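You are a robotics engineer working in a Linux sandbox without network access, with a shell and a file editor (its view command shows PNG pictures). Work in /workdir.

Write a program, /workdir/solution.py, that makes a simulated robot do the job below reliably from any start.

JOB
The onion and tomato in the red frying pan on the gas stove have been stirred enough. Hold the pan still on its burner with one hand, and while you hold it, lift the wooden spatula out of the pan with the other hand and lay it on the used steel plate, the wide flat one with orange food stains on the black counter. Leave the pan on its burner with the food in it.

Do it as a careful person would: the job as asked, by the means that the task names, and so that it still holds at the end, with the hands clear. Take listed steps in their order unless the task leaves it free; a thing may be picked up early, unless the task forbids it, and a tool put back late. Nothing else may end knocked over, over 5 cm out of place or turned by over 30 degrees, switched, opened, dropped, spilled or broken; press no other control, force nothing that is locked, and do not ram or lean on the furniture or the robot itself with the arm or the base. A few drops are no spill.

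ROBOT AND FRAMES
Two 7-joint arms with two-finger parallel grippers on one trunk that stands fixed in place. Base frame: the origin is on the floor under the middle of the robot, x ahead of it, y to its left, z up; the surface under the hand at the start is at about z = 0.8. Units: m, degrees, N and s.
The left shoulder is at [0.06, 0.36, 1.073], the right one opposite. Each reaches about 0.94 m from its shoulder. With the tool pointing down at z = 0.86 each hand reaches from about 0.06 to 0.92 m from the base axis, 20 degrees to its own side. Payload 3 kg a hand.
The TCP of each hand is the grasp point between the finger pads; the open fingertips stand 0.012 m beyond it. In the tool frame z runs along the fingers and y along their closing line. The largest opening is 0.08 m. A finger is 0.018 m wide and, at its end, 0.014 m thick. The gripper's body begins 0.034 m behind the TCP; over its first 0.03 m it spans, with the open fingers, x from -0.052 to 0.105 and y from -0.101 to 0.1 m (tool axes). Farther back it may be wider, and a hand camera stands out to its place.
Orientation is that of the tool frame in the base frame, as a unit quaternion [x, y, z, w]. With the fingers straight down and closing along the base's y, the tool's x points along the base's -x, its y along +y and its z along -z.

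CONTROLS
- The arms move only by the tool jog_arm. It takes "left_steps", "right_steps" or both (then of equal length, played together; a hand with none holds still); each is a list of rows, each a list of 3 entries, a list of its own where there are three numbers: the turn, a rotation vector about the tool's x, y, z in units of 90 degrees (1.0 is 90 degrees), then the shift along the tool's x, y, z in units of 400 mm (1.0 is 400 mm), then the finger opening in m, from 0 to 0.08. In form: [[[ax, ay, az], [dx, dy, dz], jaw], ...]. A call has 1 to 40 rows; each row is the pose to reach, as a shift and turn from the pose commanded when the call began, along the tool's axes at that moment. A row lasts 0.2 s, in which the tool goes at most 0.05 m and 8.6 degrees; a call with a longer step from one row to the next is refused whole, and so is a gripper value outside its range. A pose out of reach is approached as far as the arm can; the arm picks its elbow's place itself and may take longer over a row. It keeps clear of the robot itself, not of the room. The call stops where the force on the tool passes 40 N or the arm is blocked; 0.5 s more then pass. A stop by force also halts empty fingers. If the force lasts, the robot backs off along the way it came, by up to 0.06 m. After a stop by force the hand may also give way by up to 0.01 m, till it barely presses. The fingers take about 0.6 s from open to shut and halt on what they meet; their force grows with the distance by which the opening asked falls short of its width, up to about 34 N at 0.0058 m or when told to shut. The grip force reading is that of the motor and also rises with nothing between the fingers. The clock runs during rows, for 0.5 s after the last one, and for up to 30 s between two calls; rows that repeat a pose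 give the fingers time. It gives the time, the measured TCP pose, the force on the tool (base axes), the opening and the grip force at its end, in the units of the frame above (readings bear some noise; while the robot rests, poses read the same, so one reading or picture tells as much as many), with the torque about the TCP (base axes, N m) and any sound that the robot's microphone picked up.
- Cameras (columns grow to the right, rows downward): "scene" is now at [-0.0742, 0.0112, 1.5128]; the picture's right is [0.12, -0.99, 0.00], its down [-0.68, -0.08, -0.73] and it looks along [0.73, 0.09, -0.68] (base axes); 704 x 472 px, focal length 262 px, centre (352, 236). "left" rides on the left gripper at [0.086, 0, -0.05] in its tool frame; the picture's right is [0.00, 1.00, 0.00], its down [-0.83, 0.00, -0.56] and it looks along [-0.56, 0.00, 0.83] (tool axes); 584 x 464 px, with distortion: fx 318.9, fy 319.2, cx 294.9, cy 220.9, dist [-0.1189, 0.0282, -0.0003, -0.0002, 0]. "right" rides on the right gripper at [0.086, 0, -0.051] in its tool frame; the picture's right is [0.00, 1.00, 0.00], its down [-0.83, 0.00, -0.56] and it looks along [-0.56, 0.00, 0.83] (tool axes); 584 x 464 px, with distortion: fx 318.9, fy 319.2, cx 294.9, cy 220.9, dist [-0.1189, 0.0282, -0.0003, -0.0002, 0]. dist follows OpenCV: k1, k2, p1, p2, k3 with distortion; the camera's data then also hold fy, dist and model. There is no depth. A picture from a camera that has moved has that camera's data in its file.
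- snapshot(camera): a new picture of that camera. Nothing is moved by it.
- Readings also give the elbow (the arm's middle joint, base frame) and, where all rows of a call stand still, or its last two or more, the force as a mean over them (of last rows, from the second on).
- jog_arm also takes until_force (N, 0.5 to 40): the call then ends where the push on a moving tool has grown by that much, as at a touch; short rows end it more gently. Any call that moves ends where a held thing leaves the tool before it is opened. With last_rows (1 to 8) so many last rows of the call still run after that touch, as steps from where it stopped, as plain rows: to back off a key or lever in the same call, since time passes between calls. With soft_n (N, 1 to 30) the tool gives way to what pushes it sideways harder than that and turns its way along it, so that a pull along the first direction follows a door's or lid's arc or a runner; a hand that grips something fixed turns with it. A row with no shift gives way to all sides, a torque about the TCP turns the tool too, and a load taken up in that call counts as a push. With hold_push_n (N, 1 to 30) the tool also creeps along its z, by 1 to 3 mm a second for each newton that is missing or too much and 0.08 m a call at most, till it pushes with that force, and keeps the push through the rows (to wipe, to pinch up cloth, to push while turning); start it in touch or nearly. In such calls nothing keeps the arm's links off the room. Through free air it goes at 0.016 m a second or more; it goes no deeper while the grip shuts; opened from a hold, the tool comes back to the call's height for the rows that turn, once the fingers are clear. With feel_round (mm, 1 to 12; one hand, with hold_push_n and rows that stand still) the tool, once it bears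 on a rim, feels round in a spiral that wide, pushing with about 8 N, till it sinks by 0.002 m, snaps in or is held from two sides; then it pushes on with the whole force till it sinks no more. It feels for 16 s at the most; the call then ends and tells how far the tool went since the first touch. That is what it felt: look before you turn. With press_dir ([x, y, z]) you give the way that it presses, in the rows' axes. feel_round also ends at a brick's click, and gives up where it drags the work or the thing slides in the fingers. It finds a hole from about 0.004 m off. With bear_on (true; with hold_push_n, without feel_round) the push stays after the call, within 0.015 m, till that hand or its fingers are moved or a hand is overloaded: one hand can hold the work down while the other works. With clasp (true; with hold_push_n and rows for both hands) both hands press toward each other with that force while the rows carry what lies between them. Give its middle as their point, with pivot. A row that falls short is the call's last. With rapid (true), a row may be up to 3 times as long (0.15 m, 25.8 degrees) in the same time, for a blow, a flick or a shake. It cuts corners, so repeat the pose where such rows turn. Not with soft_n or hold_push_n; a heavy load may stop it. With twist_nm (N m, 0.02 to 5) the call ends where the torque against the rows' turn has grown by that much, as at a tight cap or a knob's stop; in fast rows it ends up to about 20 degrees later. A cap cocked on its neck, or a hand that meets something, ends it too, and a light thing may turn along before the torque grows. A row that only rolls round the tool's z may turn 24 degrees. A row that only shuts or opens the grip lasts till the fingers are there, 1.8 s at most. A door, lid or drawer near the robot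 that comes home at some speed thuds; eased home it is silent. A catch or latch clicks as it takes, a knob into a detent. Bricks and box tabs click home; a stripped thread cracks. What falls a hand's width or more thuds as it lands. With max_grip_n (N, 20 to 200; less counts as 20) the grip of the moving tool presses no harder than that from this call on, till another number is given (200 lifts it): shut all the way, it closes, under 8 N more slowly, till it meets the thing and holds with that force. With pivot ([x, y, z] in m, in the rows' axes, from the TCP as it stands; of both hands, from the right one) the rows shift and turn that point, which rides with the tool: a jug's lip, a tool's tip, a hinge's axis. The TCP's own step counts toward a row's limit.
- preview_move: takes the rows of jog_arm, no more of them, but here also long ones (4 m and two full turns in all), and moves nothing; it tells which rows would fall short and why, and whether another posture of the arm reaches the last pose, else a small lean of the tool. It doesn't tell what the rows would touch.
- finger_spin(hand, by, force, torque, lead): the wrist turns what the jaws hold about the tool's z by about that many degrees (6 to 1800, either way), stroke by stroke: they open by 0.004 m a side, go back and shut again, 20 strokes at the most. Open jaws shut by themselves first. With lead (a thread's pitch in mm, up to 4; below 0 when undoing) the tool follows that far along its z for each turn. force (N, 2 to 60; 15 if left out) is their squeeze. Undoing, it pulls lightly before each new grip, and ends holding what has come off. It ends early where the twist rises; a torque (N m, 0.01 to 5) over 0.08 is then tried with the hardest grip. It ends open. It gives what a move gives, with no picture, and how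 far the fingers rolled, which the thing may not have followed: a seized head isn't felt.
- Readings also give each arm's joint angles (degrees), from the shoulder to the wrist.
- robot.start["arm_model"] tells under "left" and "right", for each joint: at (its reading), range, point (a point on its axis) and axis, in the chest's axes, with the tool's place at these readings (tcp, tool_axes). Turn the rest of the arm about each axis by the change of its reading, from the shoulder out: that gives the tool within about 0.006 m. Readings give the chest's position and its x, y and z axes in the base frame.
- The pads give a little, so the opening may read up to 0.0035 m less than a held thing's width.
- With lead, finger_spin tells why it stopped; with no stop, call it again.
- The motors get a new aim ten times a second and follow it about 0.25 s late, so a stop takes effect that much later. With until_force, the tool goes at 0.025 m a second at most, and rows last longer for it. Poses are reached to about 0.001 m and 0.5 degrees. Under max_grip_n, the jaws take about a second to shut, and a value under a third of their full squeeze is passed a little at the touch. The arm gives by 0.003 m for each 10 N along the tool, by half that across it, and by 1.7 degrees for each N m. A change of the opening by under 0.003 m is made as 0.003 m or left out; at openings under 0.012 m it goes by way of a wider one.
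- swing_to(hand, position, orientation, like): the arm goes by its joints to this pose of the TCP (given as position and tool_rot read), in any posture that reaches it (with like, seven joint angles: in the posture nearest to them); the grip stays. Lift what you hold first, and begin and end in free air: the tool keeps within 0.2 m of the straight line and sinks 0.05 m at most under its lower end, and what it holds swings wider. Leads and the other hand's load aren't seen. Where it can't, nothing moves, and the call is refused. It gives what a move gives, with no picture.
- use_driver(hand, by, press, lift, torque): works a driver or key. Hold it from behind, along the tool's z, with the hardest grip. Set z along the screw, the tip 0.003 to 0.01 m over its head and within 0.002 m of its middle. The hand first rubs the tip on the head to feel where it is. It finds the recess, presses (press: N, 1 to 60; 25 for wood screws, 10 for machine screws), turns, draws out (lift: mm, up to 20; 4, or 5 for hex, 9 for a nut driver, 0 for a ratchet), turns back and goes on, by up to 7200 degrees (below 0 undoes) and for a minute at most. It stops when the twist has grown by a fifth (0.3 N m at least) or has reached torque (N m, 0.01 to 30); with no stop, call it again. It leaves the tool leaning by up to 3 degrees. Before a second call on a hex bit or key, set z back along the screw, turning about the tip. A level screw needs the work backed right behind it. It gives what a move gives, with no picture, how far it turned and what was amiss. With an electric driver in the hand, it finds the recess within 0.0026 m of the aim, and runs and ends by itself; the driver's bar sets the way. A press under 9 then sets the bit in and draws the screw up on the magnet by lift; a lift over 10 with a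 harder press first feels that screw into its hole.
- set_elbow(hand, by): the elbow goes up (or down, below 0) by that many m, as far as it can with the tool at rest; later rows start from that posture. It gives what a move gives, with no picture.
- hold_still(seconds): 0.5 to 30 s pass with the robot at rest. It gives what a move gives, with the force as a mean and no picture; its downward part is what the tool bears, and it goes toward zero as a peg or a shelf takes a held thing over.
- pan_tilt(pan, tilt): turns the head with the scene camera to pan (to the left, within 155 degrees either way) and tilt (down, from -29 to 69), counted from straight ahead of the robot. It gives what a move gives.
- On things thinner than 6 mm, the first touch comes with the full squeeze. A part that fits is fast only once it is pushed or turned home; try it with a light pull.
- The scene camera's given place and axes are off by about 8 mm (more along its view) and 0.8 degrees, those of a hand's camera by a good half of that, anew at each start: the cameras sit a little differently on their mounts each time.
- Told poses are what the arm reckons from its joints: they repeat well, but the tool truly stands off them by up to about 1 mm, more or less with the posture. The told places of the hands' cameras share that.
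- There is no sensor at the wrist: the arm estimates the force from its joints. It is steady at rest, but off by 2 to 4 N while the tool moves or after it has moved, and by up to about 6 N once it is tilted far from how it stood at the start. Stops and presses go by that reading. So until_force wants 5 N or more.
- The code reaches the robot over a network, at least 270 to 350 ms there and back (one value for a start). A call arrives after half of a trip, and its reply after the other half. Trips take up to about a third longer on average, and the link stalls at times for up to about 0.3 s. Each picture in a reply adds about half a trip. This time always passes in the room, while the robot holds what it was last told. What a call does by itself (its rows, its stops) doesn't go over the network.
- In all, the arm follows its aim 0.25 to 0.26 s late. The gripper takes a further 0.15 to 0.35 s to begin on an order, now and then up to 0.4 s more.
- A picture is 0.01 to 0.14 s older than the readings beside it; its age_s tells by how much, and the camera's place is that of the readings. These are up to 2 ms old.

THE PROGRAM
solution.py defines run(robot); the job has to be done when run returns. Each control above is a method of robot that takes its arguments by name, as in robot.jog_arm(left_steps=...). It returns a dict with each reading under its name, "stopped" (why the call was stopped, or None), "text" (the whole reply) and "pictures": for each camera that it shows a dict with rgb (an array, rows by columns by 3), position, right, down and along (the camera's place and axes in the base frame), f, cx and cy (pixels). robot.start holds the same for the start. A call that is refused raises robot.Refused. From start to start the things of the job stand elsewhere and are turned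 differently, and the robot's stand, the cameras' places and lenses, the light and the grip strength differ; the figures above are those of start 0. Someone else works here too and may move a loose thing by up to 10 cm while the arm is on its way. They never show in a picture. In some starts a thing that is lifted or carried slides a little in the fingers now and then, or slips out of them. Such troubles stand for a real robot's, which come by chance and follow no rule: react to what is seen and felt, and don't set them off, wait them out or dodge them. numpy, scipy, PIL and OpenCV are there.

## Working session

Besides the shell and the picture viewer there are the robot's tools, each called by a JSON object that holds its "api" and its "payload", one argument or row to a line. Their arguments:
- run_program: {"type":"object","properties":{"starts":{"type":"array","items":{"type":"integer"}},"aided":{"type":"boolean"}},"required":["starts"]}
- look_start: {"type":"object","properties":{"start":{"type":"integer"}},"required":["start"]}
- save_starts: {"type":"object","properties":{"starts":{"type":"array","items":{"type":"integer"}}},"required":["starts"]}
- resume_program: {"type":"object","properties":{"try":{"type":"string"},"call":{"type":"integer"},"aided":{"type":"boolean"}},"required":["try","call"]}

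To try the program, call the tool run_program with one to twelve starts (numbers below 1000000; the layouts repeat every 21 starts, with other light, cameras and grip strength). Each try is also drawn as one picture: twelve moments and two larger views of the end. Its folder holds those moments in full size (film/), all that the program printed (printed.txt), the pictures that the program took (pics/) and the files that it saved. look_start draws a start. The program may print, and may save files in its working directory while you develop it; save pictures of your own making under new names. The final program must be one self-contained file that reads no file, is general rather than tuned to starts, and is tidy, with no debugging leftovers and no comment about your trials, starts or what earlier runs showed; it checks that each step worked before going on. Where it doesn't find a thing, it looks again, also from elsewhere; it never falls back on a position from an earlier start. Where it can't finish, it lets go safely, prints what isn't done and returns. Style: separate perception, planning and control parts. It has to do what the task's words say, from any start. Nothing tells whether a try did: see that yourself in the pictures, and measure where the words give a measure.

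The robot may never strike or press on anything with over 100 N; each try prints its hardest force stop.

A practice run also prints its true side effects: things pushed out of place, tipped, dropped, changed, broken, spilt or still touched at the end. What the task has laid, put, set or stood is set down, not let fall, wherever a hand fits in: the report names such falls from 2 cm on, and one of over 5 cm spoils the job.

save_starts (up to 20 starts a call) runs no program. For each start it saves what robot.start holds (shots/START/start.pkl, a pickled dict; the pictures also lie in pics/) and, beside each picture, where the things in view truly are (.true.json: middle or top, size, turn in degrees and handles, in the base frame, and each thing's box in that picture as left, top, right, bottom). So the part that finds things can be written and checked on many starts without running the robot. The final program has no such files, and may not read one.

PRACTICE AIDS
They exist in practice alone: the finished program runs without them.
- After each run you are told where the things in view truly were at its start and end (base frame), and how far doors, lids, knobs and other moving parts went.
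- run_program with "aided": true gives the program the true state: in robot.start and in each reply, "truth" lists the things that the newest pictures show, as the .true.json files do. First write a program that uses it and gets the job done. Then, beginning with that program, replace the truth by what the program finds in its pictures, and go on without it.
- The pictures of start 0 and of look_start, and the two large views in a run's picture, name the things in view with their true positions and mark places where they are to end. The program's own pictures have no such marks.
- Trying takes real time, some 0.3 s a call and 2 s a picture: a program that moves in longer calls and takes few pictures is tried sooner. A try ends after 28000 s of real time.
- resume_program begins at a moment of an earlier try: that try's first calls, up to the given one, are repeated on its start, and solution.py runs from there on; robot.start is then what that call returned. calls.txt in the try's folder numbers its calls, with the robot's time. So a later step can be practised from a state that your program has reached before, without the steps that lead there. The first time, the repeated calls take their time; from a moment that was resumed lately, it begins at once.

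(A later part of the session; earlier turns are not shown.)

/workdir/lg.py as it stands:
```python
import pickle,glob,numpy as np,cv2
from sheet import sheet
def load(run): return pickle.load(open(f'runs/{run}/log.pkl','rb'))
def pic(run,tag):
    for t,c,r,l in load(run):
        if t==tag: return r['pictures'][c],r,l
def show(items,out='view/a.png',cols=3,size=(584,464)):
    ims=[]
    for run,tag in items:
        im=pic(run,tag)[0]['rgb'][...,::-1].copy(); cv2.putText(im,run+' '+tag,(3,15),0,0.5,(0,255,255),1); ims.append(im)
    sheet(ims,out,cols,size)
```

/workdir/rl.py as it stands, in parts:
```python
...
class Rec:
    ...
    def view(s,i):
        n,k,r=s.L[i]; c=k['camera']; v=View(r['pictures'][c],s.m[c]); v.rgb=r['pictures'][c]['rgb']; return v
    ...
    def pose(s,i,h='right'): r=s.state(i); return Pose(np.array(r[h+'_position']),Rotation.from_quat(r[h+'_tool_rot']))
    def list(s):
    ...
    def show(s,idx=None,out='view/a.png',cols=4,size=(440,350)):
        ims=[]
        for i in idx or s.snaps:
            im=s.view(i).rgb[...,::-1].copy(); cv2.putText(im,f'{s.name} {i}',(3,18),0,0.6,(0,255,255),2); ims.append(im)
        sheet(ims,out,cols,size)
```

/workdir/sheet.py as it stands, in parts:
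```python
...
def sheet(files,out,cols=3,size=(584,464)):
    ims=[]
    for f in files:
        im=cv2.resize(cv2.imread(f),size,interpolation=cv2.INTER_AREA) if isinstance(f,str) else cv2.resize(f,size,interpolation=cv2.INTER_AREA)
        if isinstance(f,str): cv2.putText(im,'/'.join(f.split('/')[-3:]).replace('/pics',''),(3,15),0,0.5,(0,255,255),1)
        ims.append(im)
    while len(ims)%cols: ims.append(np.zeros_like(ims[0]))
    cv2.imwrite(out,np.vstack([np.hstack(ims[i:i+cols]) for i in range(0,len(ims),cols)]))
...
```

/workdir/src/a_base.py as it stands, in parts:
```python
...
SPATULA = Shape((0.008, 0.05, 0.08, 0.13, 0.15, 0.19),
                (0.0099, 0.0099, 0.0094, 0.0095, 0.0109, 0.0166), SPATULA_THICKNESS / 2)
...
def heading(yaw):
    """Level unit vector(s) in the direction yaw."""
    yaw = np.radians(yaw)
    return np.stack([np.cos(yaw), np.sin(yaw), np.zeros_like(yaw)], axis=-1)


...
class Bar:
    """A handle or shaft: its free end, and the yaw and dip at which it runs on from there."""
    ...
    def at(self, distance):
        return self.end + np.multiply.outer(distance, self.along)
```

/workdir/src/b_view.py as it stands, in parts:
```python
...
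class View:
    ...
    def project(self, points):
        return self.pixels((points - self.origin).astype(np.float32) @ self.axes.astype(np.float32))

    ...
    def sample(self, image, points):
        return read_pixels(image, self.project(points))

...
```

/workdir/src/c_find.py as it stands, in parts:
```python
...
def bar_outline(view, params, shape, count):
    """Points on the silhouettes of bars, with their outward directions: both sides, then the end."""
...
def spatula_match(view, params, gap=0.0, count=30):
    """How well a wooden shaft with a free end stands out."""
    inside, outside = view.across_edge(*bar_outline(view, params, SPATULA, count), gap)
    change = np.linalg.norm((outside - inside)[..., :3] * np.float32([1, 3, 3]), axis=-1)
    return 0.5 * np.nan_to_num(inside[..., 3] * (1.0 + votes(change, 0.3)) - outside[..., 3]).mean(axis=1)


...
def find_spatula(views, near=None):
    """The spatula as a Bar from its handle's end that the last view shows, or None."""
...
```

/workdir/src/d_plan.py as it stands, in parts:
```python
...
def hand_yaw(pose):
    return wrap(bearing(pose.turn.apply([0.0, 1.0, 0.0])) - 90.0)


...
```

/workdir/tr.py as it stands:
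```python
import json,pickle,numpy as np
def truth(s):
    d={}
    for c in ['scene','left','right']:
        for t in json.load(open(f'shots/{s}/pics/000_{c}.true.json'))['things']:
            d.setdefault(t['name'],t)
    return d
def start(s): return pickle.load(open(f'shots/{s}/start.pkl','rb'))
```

```bash
cd /workdir && ls runs/008_start121 && python - <<'E'
from rl import *
r=Rec('008_start121'); r.list(); r.show(r.snaps[3:],cols=4)
E
```

```text
calls.txt
film
film.png
log.pkl
pics
printed.txt
solution.py
1 3.9 right 9 [0.4373, -0.2546, 1.1695] 65 0.0801 0.1 [2.2, 0.6, 0.4]  
2 5.9 left 6 [0.6482, 0.0861, 1.2308] 0 0.0801 0.0 [-1.0, -0.5, 0.0]  
3    snap left 
4 8.5 left 4 [0.6413, 0.1733, 1.1352] -25 0.0801 0.1 [-0.8, -1.1, 0.3]  
5    snap left 
6 11.2 left 3 [0.5959, 0.1156, 1.0839] -24 0.0801 0.1 [-1.0, -1.5, 2.0]  
7    snap left 
8 14.3 left 7 [0.5915, 0.1187, 1.0252] -25 0.0801 0.1 [-2.6, -1.6, 0.7]  
9 16.1 left 5 [0.5912, 0.1187, 1.0] -25 0.0801 0.0 [-2.3, -1.2, 1.2] 7.0 
10 18.4 left 3 [0.5913, 0.1188, 1.0002] -25 0.03 22.1 [-2.4, -0.9, 1.1]  
11 21.6 right 7 [0.6763, -0.1512, 1.1732] 38 0.0801 0.0 [-0.1, 0.0, 0.3]  
12    snap right 
13    preview_move every row is in reach
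14 24.0 right 3 [0.6455, -0.0796, 1.0953] 40 0.0801 0.1 [0.6, 0.4, 0.6]  
15    snap right 
16 26.3 right 4 [0.6457, -0.0737, 1.0559] 39 0.0549 0.0 [0.1, -0.4, 1.0]  
17 28.3 right 6 [0.6448, -0.0741, 1.0263] 39 0.0549 0.1 [0.5, 0.8, 0.1] 7.0 
18 30.4 right 3 [0.6449, -0.0742, 1.0259] 39 0.0199 21.8 [0.6, 0.9, 0.1]  
19 34.7 right 17 [0.6665, -0.0799, 1.0951] 39 0.0199 22.1 [0.7, 1.2, -0.4]  
20    preview_move every row is in reach
21 40.0 right 20 [0.288, -0.0703, 0.9344] 60 0.0196 22.4 [0.2, -1.1, 1.1]  
22    snap right 
23 42.3 right 4 [0.2885, -0.0749, 0.8575] 60 0.0196 21.9 [-0.7, -1.0, 0.5]  
24    snap right 
25 45.1 right 7 [0.2881, -0.0746, 0.827] 60 0.0196 22.5 [-0.4, 0.0, 2.4] 7.0 
26 47.0 right 3 [0.288, -0.0747, 0.827] 60 0.0546 0.2 [-0.6, -0.4, 1.3]  
27 48.5 right 3 [0.2882, -0.0747, 0.8768] 60 0.0546 0.0 [0.0, 0.3, 0.1]  
28 50.1 right 3 [0.2984, -0.0571, 0.9874] 60 0.0546 0.1 [-0.7, -0.2, -0.1]  
29    snap right 
30 53.5 right 7 [0.1277, 0.1191, 1.0588] 100 0.0795 0.0 [1.1, -0.3, 0.7]  
31    snap right 
32    preview_move every row is in reach
33 55.9 right 3 [0.197, 0.1655, 0.9818] 85 0.0795 0.1 [-0.3, -1.2, 1.2]  
34    snap right 
35    preview_move every row is in reach
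36 59.5 right 4 [0.2351, 0.2321, 0.8729] 91 0.0795 0.1 [-0.2, 0.0, -0.4]  
37    snap right 
38 68.7 right 28 [0.6585, -0.1529, 1.1698] 45 0.0795 0.1 [0.1, 1.2, 0.1]  
39    snap right 
40 71.4 right 1 [0.6588, -0.1493, 1.1689] 45 0.0795 0.1 [0.2, 0.2, 0.3]  
41    snap right 
42 73.5 right 1 [0.6586, -0.1505, 1.1705] 45 0.0795 0.0 [0.4, -0.2, -0.2]  
43    snap right 
44 78.9 right 18 [0.449, -0.2587, 0.9391] -90 0.0795 0.0 [1.3, -0.4, 1.0]  
45    snap right 
46 84.8 right 18 [0.659, -0.1503, 1.1693] 46 0.0795 0.0 [-0.7, -0.3, -0.9]  
47    snap right 
48 86.9 right 1 [0.6588, -0.1505, 1.1705] 45 0.0795 0.1 [-0.2, -0.1, -0.5]  
49    snap right 
50 90.0 left 3 [0.5912, 0.1188, 1.0002] -25 0.0801 0.1 [-1.4, -2.0, 0.4]  
51 92.4 left 7 [0.5592, 0.1342, 1.151] -25 0.0801 0.0 [-1.3, -0.2, 0.8]  
```

View /workdir/runs/008_start121/film.png

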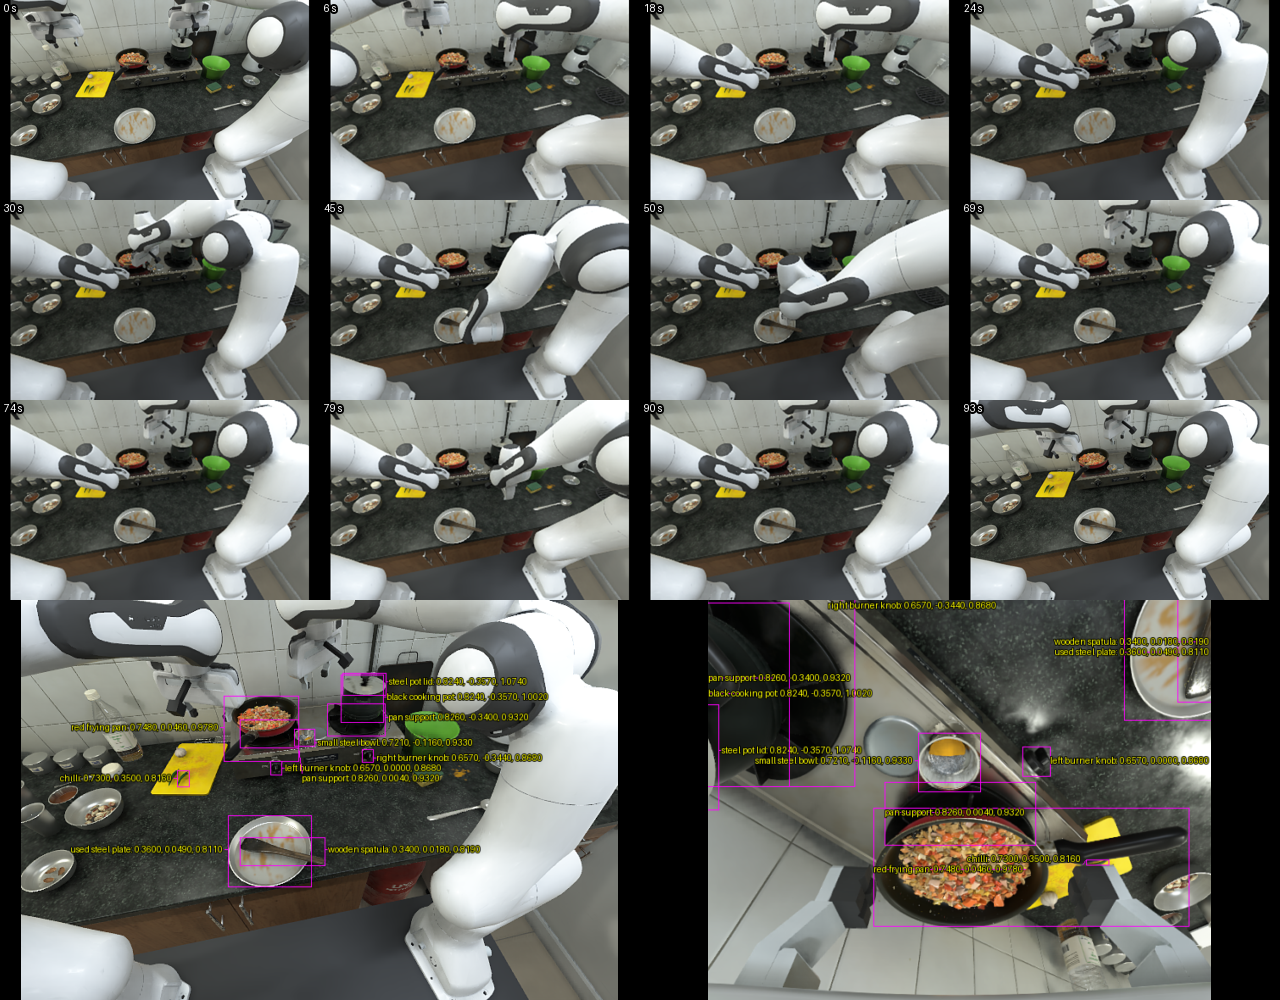

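View /workdir/view/a.png

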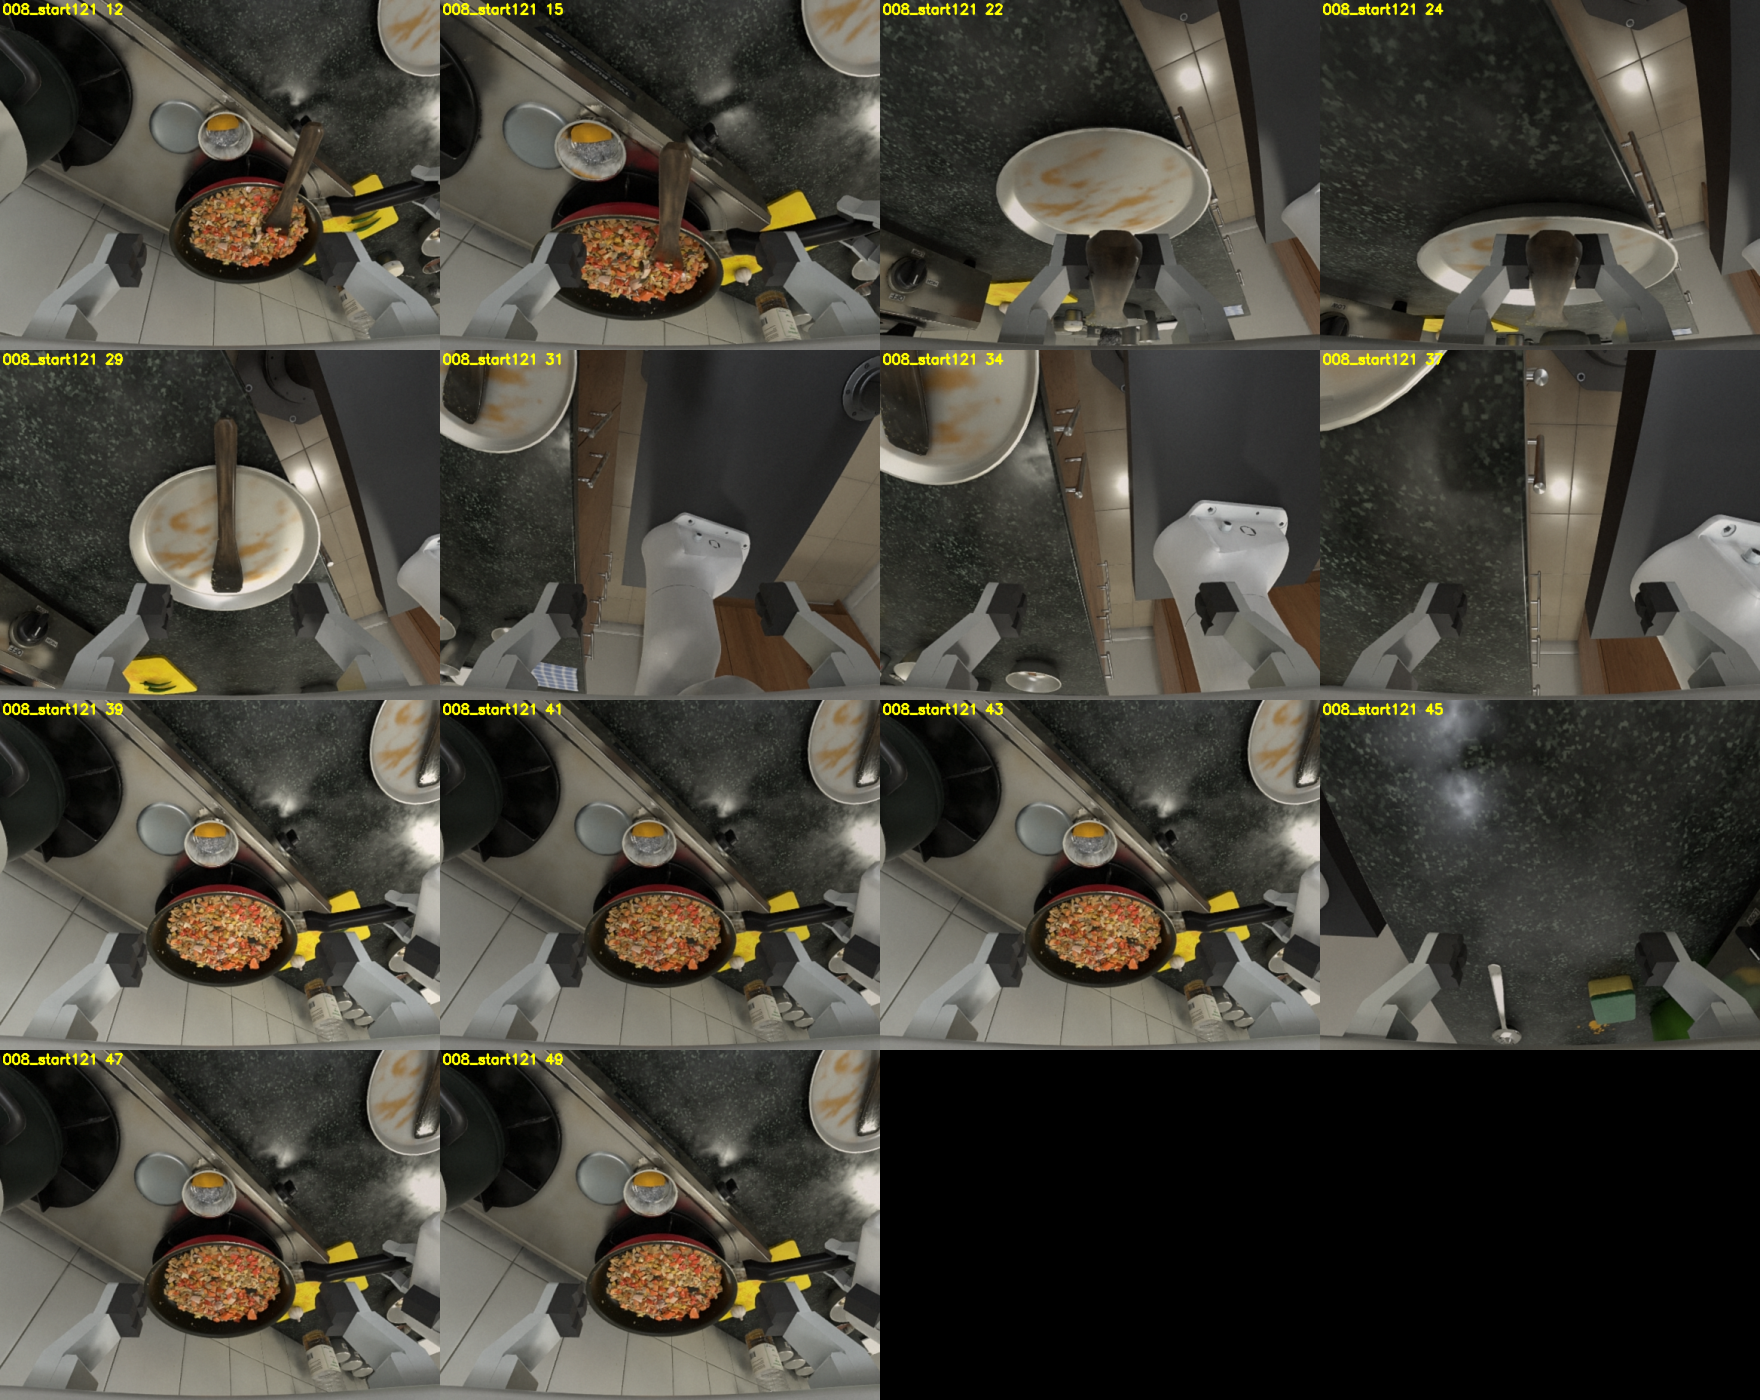

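```bash
cd /workdir && cat dv.py sheet.py
```

```text
import glob as _g
for _f in sorted(_g.glob('src/*.py')): exec(compile(open(_f).read(),_f,'exec'))
from tr import truth as truth0, start as start0
from lg import load,show
from sheet import sheet
import pickle,time,functools
if 'Pose' not in globals(): Pose=namedtuple('Pose','place turn')
def cal(st,h): return calibrate_hand_camera(st['pictures'][h],Pose(np.array(st[h+'_position']),Rotation.from_quat(st[h+'_tool_rot'])),st[h+'_opening'])
class Run:
    def __init__(s,name):
        s.name=name; s.L=load(name); st=s.L[0][2]; s.m={h:cal(st,h) for h in('left','right')}; s.m['scene']=np.zeros(4)
    def e(s,tag): return [e for e in s.L if e[0]==tag][0]
    def view(s,tag,cam=None):
        t,c,r,l=s.e(tag); c=cam or c; v=View(r['pictures'][c],s.m[c]); v.rgb=r['pictures'][c]['rgb']; return v
    def tru(s,tag,n):
        for e in s.L[[x[0] for x in s.L].index(tag)::-1]:
            for t in e[2].get('truth',[]):
                if t['name'].endswith(n): return t
def spat_true(t):
    c=np.array(t['centre']); a=unit(c-t['handles'][0]); tilt=np.degrees(np.arcsin(-a[2])); yaw=t['yaw'] if abs(wrap(t['yaw']-bearing(a)))<90 else t['yaw']+180
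    if abs(abs(tilt)-t['tilt'])<2: tilt=np.sign(tilt)*t['tilt']
    return Bar(np.r_[c-0.131*bar_axes(yaw,tilt)[0],yaw,tilt])
def pan_true(t): return np.array(t['centre'])-0.087*heading(t['yaw'])
import sys,glob,cv2,numpy as np
def sheet(files,out,cols=3,size=(584,464)):
    ims=[]
    for f in files:
        im=cv2.resize(cv2.imread(f),size,interpolation=cv2.INTER_AREA) if isinstance(f,str) else cv2.resize(f,size,interpolation=cv2.INTER_AREA)
        if isinstance(f,str): cv2.putText(im,'/'.join(f.split('/')[-3:]).replace('/pics',''),(3,15),0,0.5,(0,255,255),1)
        ims.append(im)
    while len(ims)%cols: ims.append(np.zeros_like(ims[0]))
    cv2.imwrite(out,np.vstack([np.hstack(ims[i:i+cols]) for i in range(0,len(ims),cols)]))
if __name__=='__main__': sheet(sys.argv[2:],sys.argv[1])
```

```bash
cd /workdir && cat > t20.py <<'E'
from rl import *
import os
names=sorted(n for n in os.listdir('runs') if n.startswith('008_'))
ims=[];ims2=[]
for n in names:
    r=Rec(n)
    rs=[i for i in r.snaps if r.L[i][1]['camera']=='right']
    i=rs[4]; v=r.view(i)
    lay=[j for j in range(i) if r.L[j][0]=='jog_arm' and 'right_steps' in r.L[j][1]][-3]
    p=r.pose(lay); yaw=hand_yaw(p)
    exp=Bar(np.r_[p.place-0.03*heading(yaw),yaw,3.5])
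    t=time.time(); b=find_spatula([v]); t=time.time()-t; b2=find_spatula([v],exp)
    f=lambda b:None if b is None else (b.params-exp.params,round(float(spatula_match(v,b.params[None])[0]),2))
    print(n,i,round(t,1),f(b),f(b2))
    pts=exp.at(np.linspace(0.02,0.18,9))[None]
    print('    light',v.sample(v.light,pts)[0],'red',v.sample(v.redness,pts)[0].round(2),'yel',v.sample(v.yellowness,pts)[0].round(2))
    ims.append(v.rgb[...,::-1].copy()); ims2.append(cv2.cvtColor((v.wood*255).astype(np.uint8),cv2.COLOR_GRAY2BGR))
sheet([x for pair in zip(ims,ims2) for x in pair],'view/a.png',6,(320,254))
E
python t20.py
```

```text
008_start110 29 0.4 (array([-0.001,  0.002,  0.005, -0.068,  3.853]), 0.62) (array([-0.001,  0.002,  0.004, -0.069,  3.677]), 0.62)
    light [4.323 4.408 4.612 4.646 4.37  4.483 4.554 4.537 4.342] red [0.19 0.15 0.18 0.19 0.16 0.15 0.19 0.17 0.16] yel [0.17 0.13 0.18 0.18 0.12 0.16 0.18 0.17 0.19]
008_start113 29 0.5 (array([0.002, 0.001, 0.007, 1.197, 2.991]), 0.69) (array([0.002, 0.001, 0.006, 1.162, 2.945]), 0.69)
    light [4.493 4.77  5.145 4.866 4.592 4.659 4.609 4.545 4.265] red [0.19 0.09 0.08 0.12 0.13 0.15 0.17 0.19 0.17] yel [0.16 0.05 0.02 0.09 0.08 0.12 0.17 0.18 0.18]
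008_start114 29 0.5 (array([0.002, 0.002, 0.005, 0.809, 2.616]), 0.65) (array([0.002, 0.002, 0.005, 0.8  , 2.598]), 0.65)
    light [4.335 4.343 4.521 4.557 4.371 4.571 4.571 4.518 4.301] red [0.18 0.14 0.17 0.16 0.15 0.13 0.17 0.18 0.17] yel [0.15 0.11 0.15 0.18 0.1  0.15 0.15 0.16 0.15]
008_start115 30 0.4 (array([0.001, 0.001, 0.002, 0.277, 2.411]), 0.66) (array([0.001, 0.001, 0.002, 0.262, 2.518]), 0.66)
    light [4.373 4.331 4.453 4.497 4.388 4.579 4.524 4.454 4.24 ] red [0.17 0.14 0.18 0.16 0.15 0.16 0.17 0.17 0.17] yel [0.17 0.14 0.17 0.18 0.11 0.15 0.16 0.16 0.15]
008_start116 30 0.5 (array([ 0.001,  0.002,  0.   , -0.28 ,  1.446]), 0.66) (array([ 0.001,  0.001,  0.001, -0.255,  1.611]), 0.66)
    light [4.548 4.628 4.918 4.86  4.635 4.757 4.646 4.606 4.374] red [0.17 0.12 0.11 0.13 0.11 0.13 0.16 0.15 0.15] yel [0.19 0.08 0.05 0.09 0.09 0.13 0.15 0.14 0.17]
008_start119 29 0.4 (array([ 0.   ,  0.   ,  0.006, -0.51 ,  2.462]), 0.64) (array([ 0.   ,  0.   ,  0.005, -0.494,  2.256]), 0.64)
    light [4.557 5.089 5.752 4.971 4.618 4.734 4.585 4.543 4.423] red [0.18 0.04 0.01 0.09 0.11 0.16 0.17 0.17 0.18] yel [ 0.18 -0.03 -0.07  0.02  0.06  0.12  0.16  0.17  0.16]
008_start120 29 0.4 (array([-0.001,  0.001,  0.01 , -0.953,  5.046]), 0.65) (array([-0.001,  0.001,  0.011, -0.97 ,  5.224]), 0.65)
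    light [4.357 4.325 4.5   4.499 4.316 4.568 4.447 4.44  4.319] red [0.19 0.15 0.19 0.18 0.16 0.18 0.19 0.17 0.18] yel [0.17 0.15 0.17 0.18 0.13 0.16 0.18 0.18 0.19]
008_start121 29 0.4 (array([-0.066,  0.234,  0.092, 40.119, 16.406]), 0.62) (array([0.001, 0.002, 0.009, 0.685, 3.134]), 0.62)
    light [4.387 4.322 4.514 4.51  4.239 4.47  4.506 4.562 4.264] red [0.18 0.14 0.18 0.17 0.16 0.16 0.17 0.17 0.17] yel [0.17 0.12 0.16 0.21 0.15 0.16 0.17 0.16 0.16]
008_start122 29 0.4 (array([0.001, 0.   , 0.004, 1.456, 3.472]), 0.57) (array([0.001, 0.001, 0.003, 1.47 , 3.273]), 0.57)
    light [4.488 5.225 4.748 4.605 4.271 4.395 4.494 4.457 4.2  ] red [0.18 0.   0.13 0.18 0.16 0.15 0.18 0.17 0.16] yel [ 0.16 -0.07  0.1   0.19  0.15  0.19  0.17  0.18  0.17]
008_start123 29 0.4 (array([-0.002, -0.   ,  0.012, -0.371,  4.46 ]), 0.65) (array([-0.002, -0.   ,  0.012, -0.355,  4.438]), 0.65)
    light [4.529 4.827 4.885 4.753 4.567 4.682 4.591 4.418 4.158] red [0.18 0.08 0.12 0.16 0.14 0.16 0.18 0.17 0.18] yel [0.17 0.02 0.06 0.12 0.11 0.15 0.19 0.19 0.18]
008_start125 29 0.4 (array([ 0.001,  0.002, -0.   , -0.118,  1.579]), 0.68) (array([ 0.001,  0.002, -0.001, -0.103,  1.455]), 0.68)
    light [4.631 4.614 4.934 4.923 4.669 4.797 4.715 4.649 4.406] red [0.17 0.12 0.12 0.12 0.11 0.14 0.16 0.16 0.16] yel [0.18 0.09 0.07 0.09 0.07 0.11 0.14 0.15 0.16]
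008_start129 29 0.5 (array([-0.001, -0.   ,  0.006, -0.241,  2.637]), 0.66) (array([-0.001, -0.   ,  0.006, -0.276,  2.704]), 0.67)
    light [4.586 5.231 5.181 4.792 4.574 4.702 4.577 4.5   4.287] red [0.18 0.03 0.06 0.14 0.14 0.15 0.18 0.15 0.16] yel [ 0.16 -0.04 -0.01  0.11  0.09  0.14  0.17  0.19  0.18]
```

View /workdir/view/a.png

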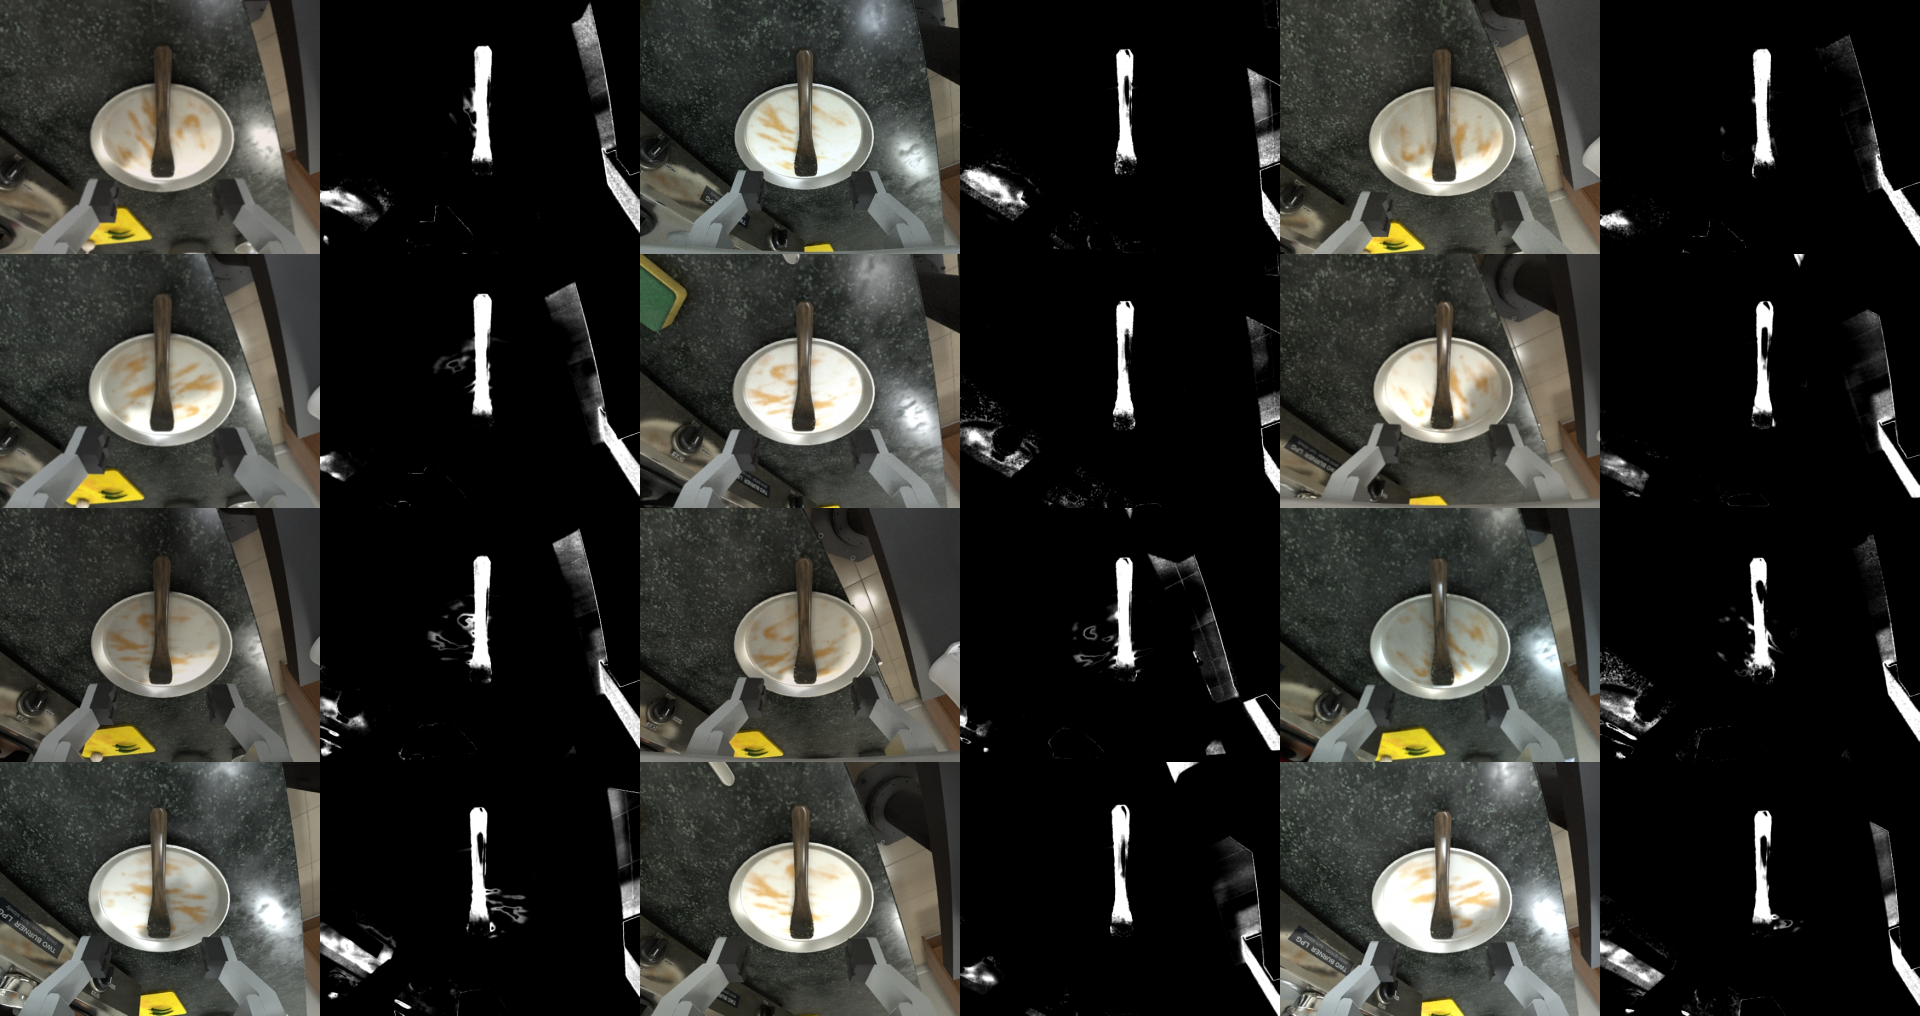

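```bash
cd /workdir && cat > t21.py <<'E'
from rl import *
def draw(v,b,im,col=(0,255,0)):
    pts,_=bar_outline(v,b.params[None],SPATULA,30)
    for x,y in v.project(pts)[0]:
        if abs(x)<2000 and abs(y)<2000: cv2.circle(im,(int(x),int(y)),1,col,-1)
if __name__=='__main__':
  r=Rec('008_start121'); ims=[]
  for i in (29,31,34,37,39,41,43,45):
    v=r.view(i); b=find_spatula([v]); im=v.rgb[...,::-1].copy(); w=cv2.cvtColor((v.wood*255).astype(np.uint8),cv2.COLOR_GRAY2BGR)
    if b is not None: draw(v,b,im); draw(v,b,w,(0,0,255)); print(i,b.params,spatula_match(v,b.params[None]))
    ims+=[im,w]
  sheet(ims,'view/a.png',4,(440,350))
E
python t21.py
```

```text
29 [  0.207   0.133   0.919 100.21   19.906] [0.623]
31 [  0.209   0.466   0.88  -97.349 -12.821] [0.658]
34 [  0.153   0.316   0.869  99.702 -13.333] [0.58]
37 [  0.174   0.482   0.818 -80.526  -3.829] [0.463]
39 [  0.698   0.243   0.798 -96.815 -37.824] [0.484]
41 [   0.698    0.231    0.807 -101.661  -42.129] [0.694]
43 [  0.704   0.269   0.8   -89.307  -1.223] [0.389]
```

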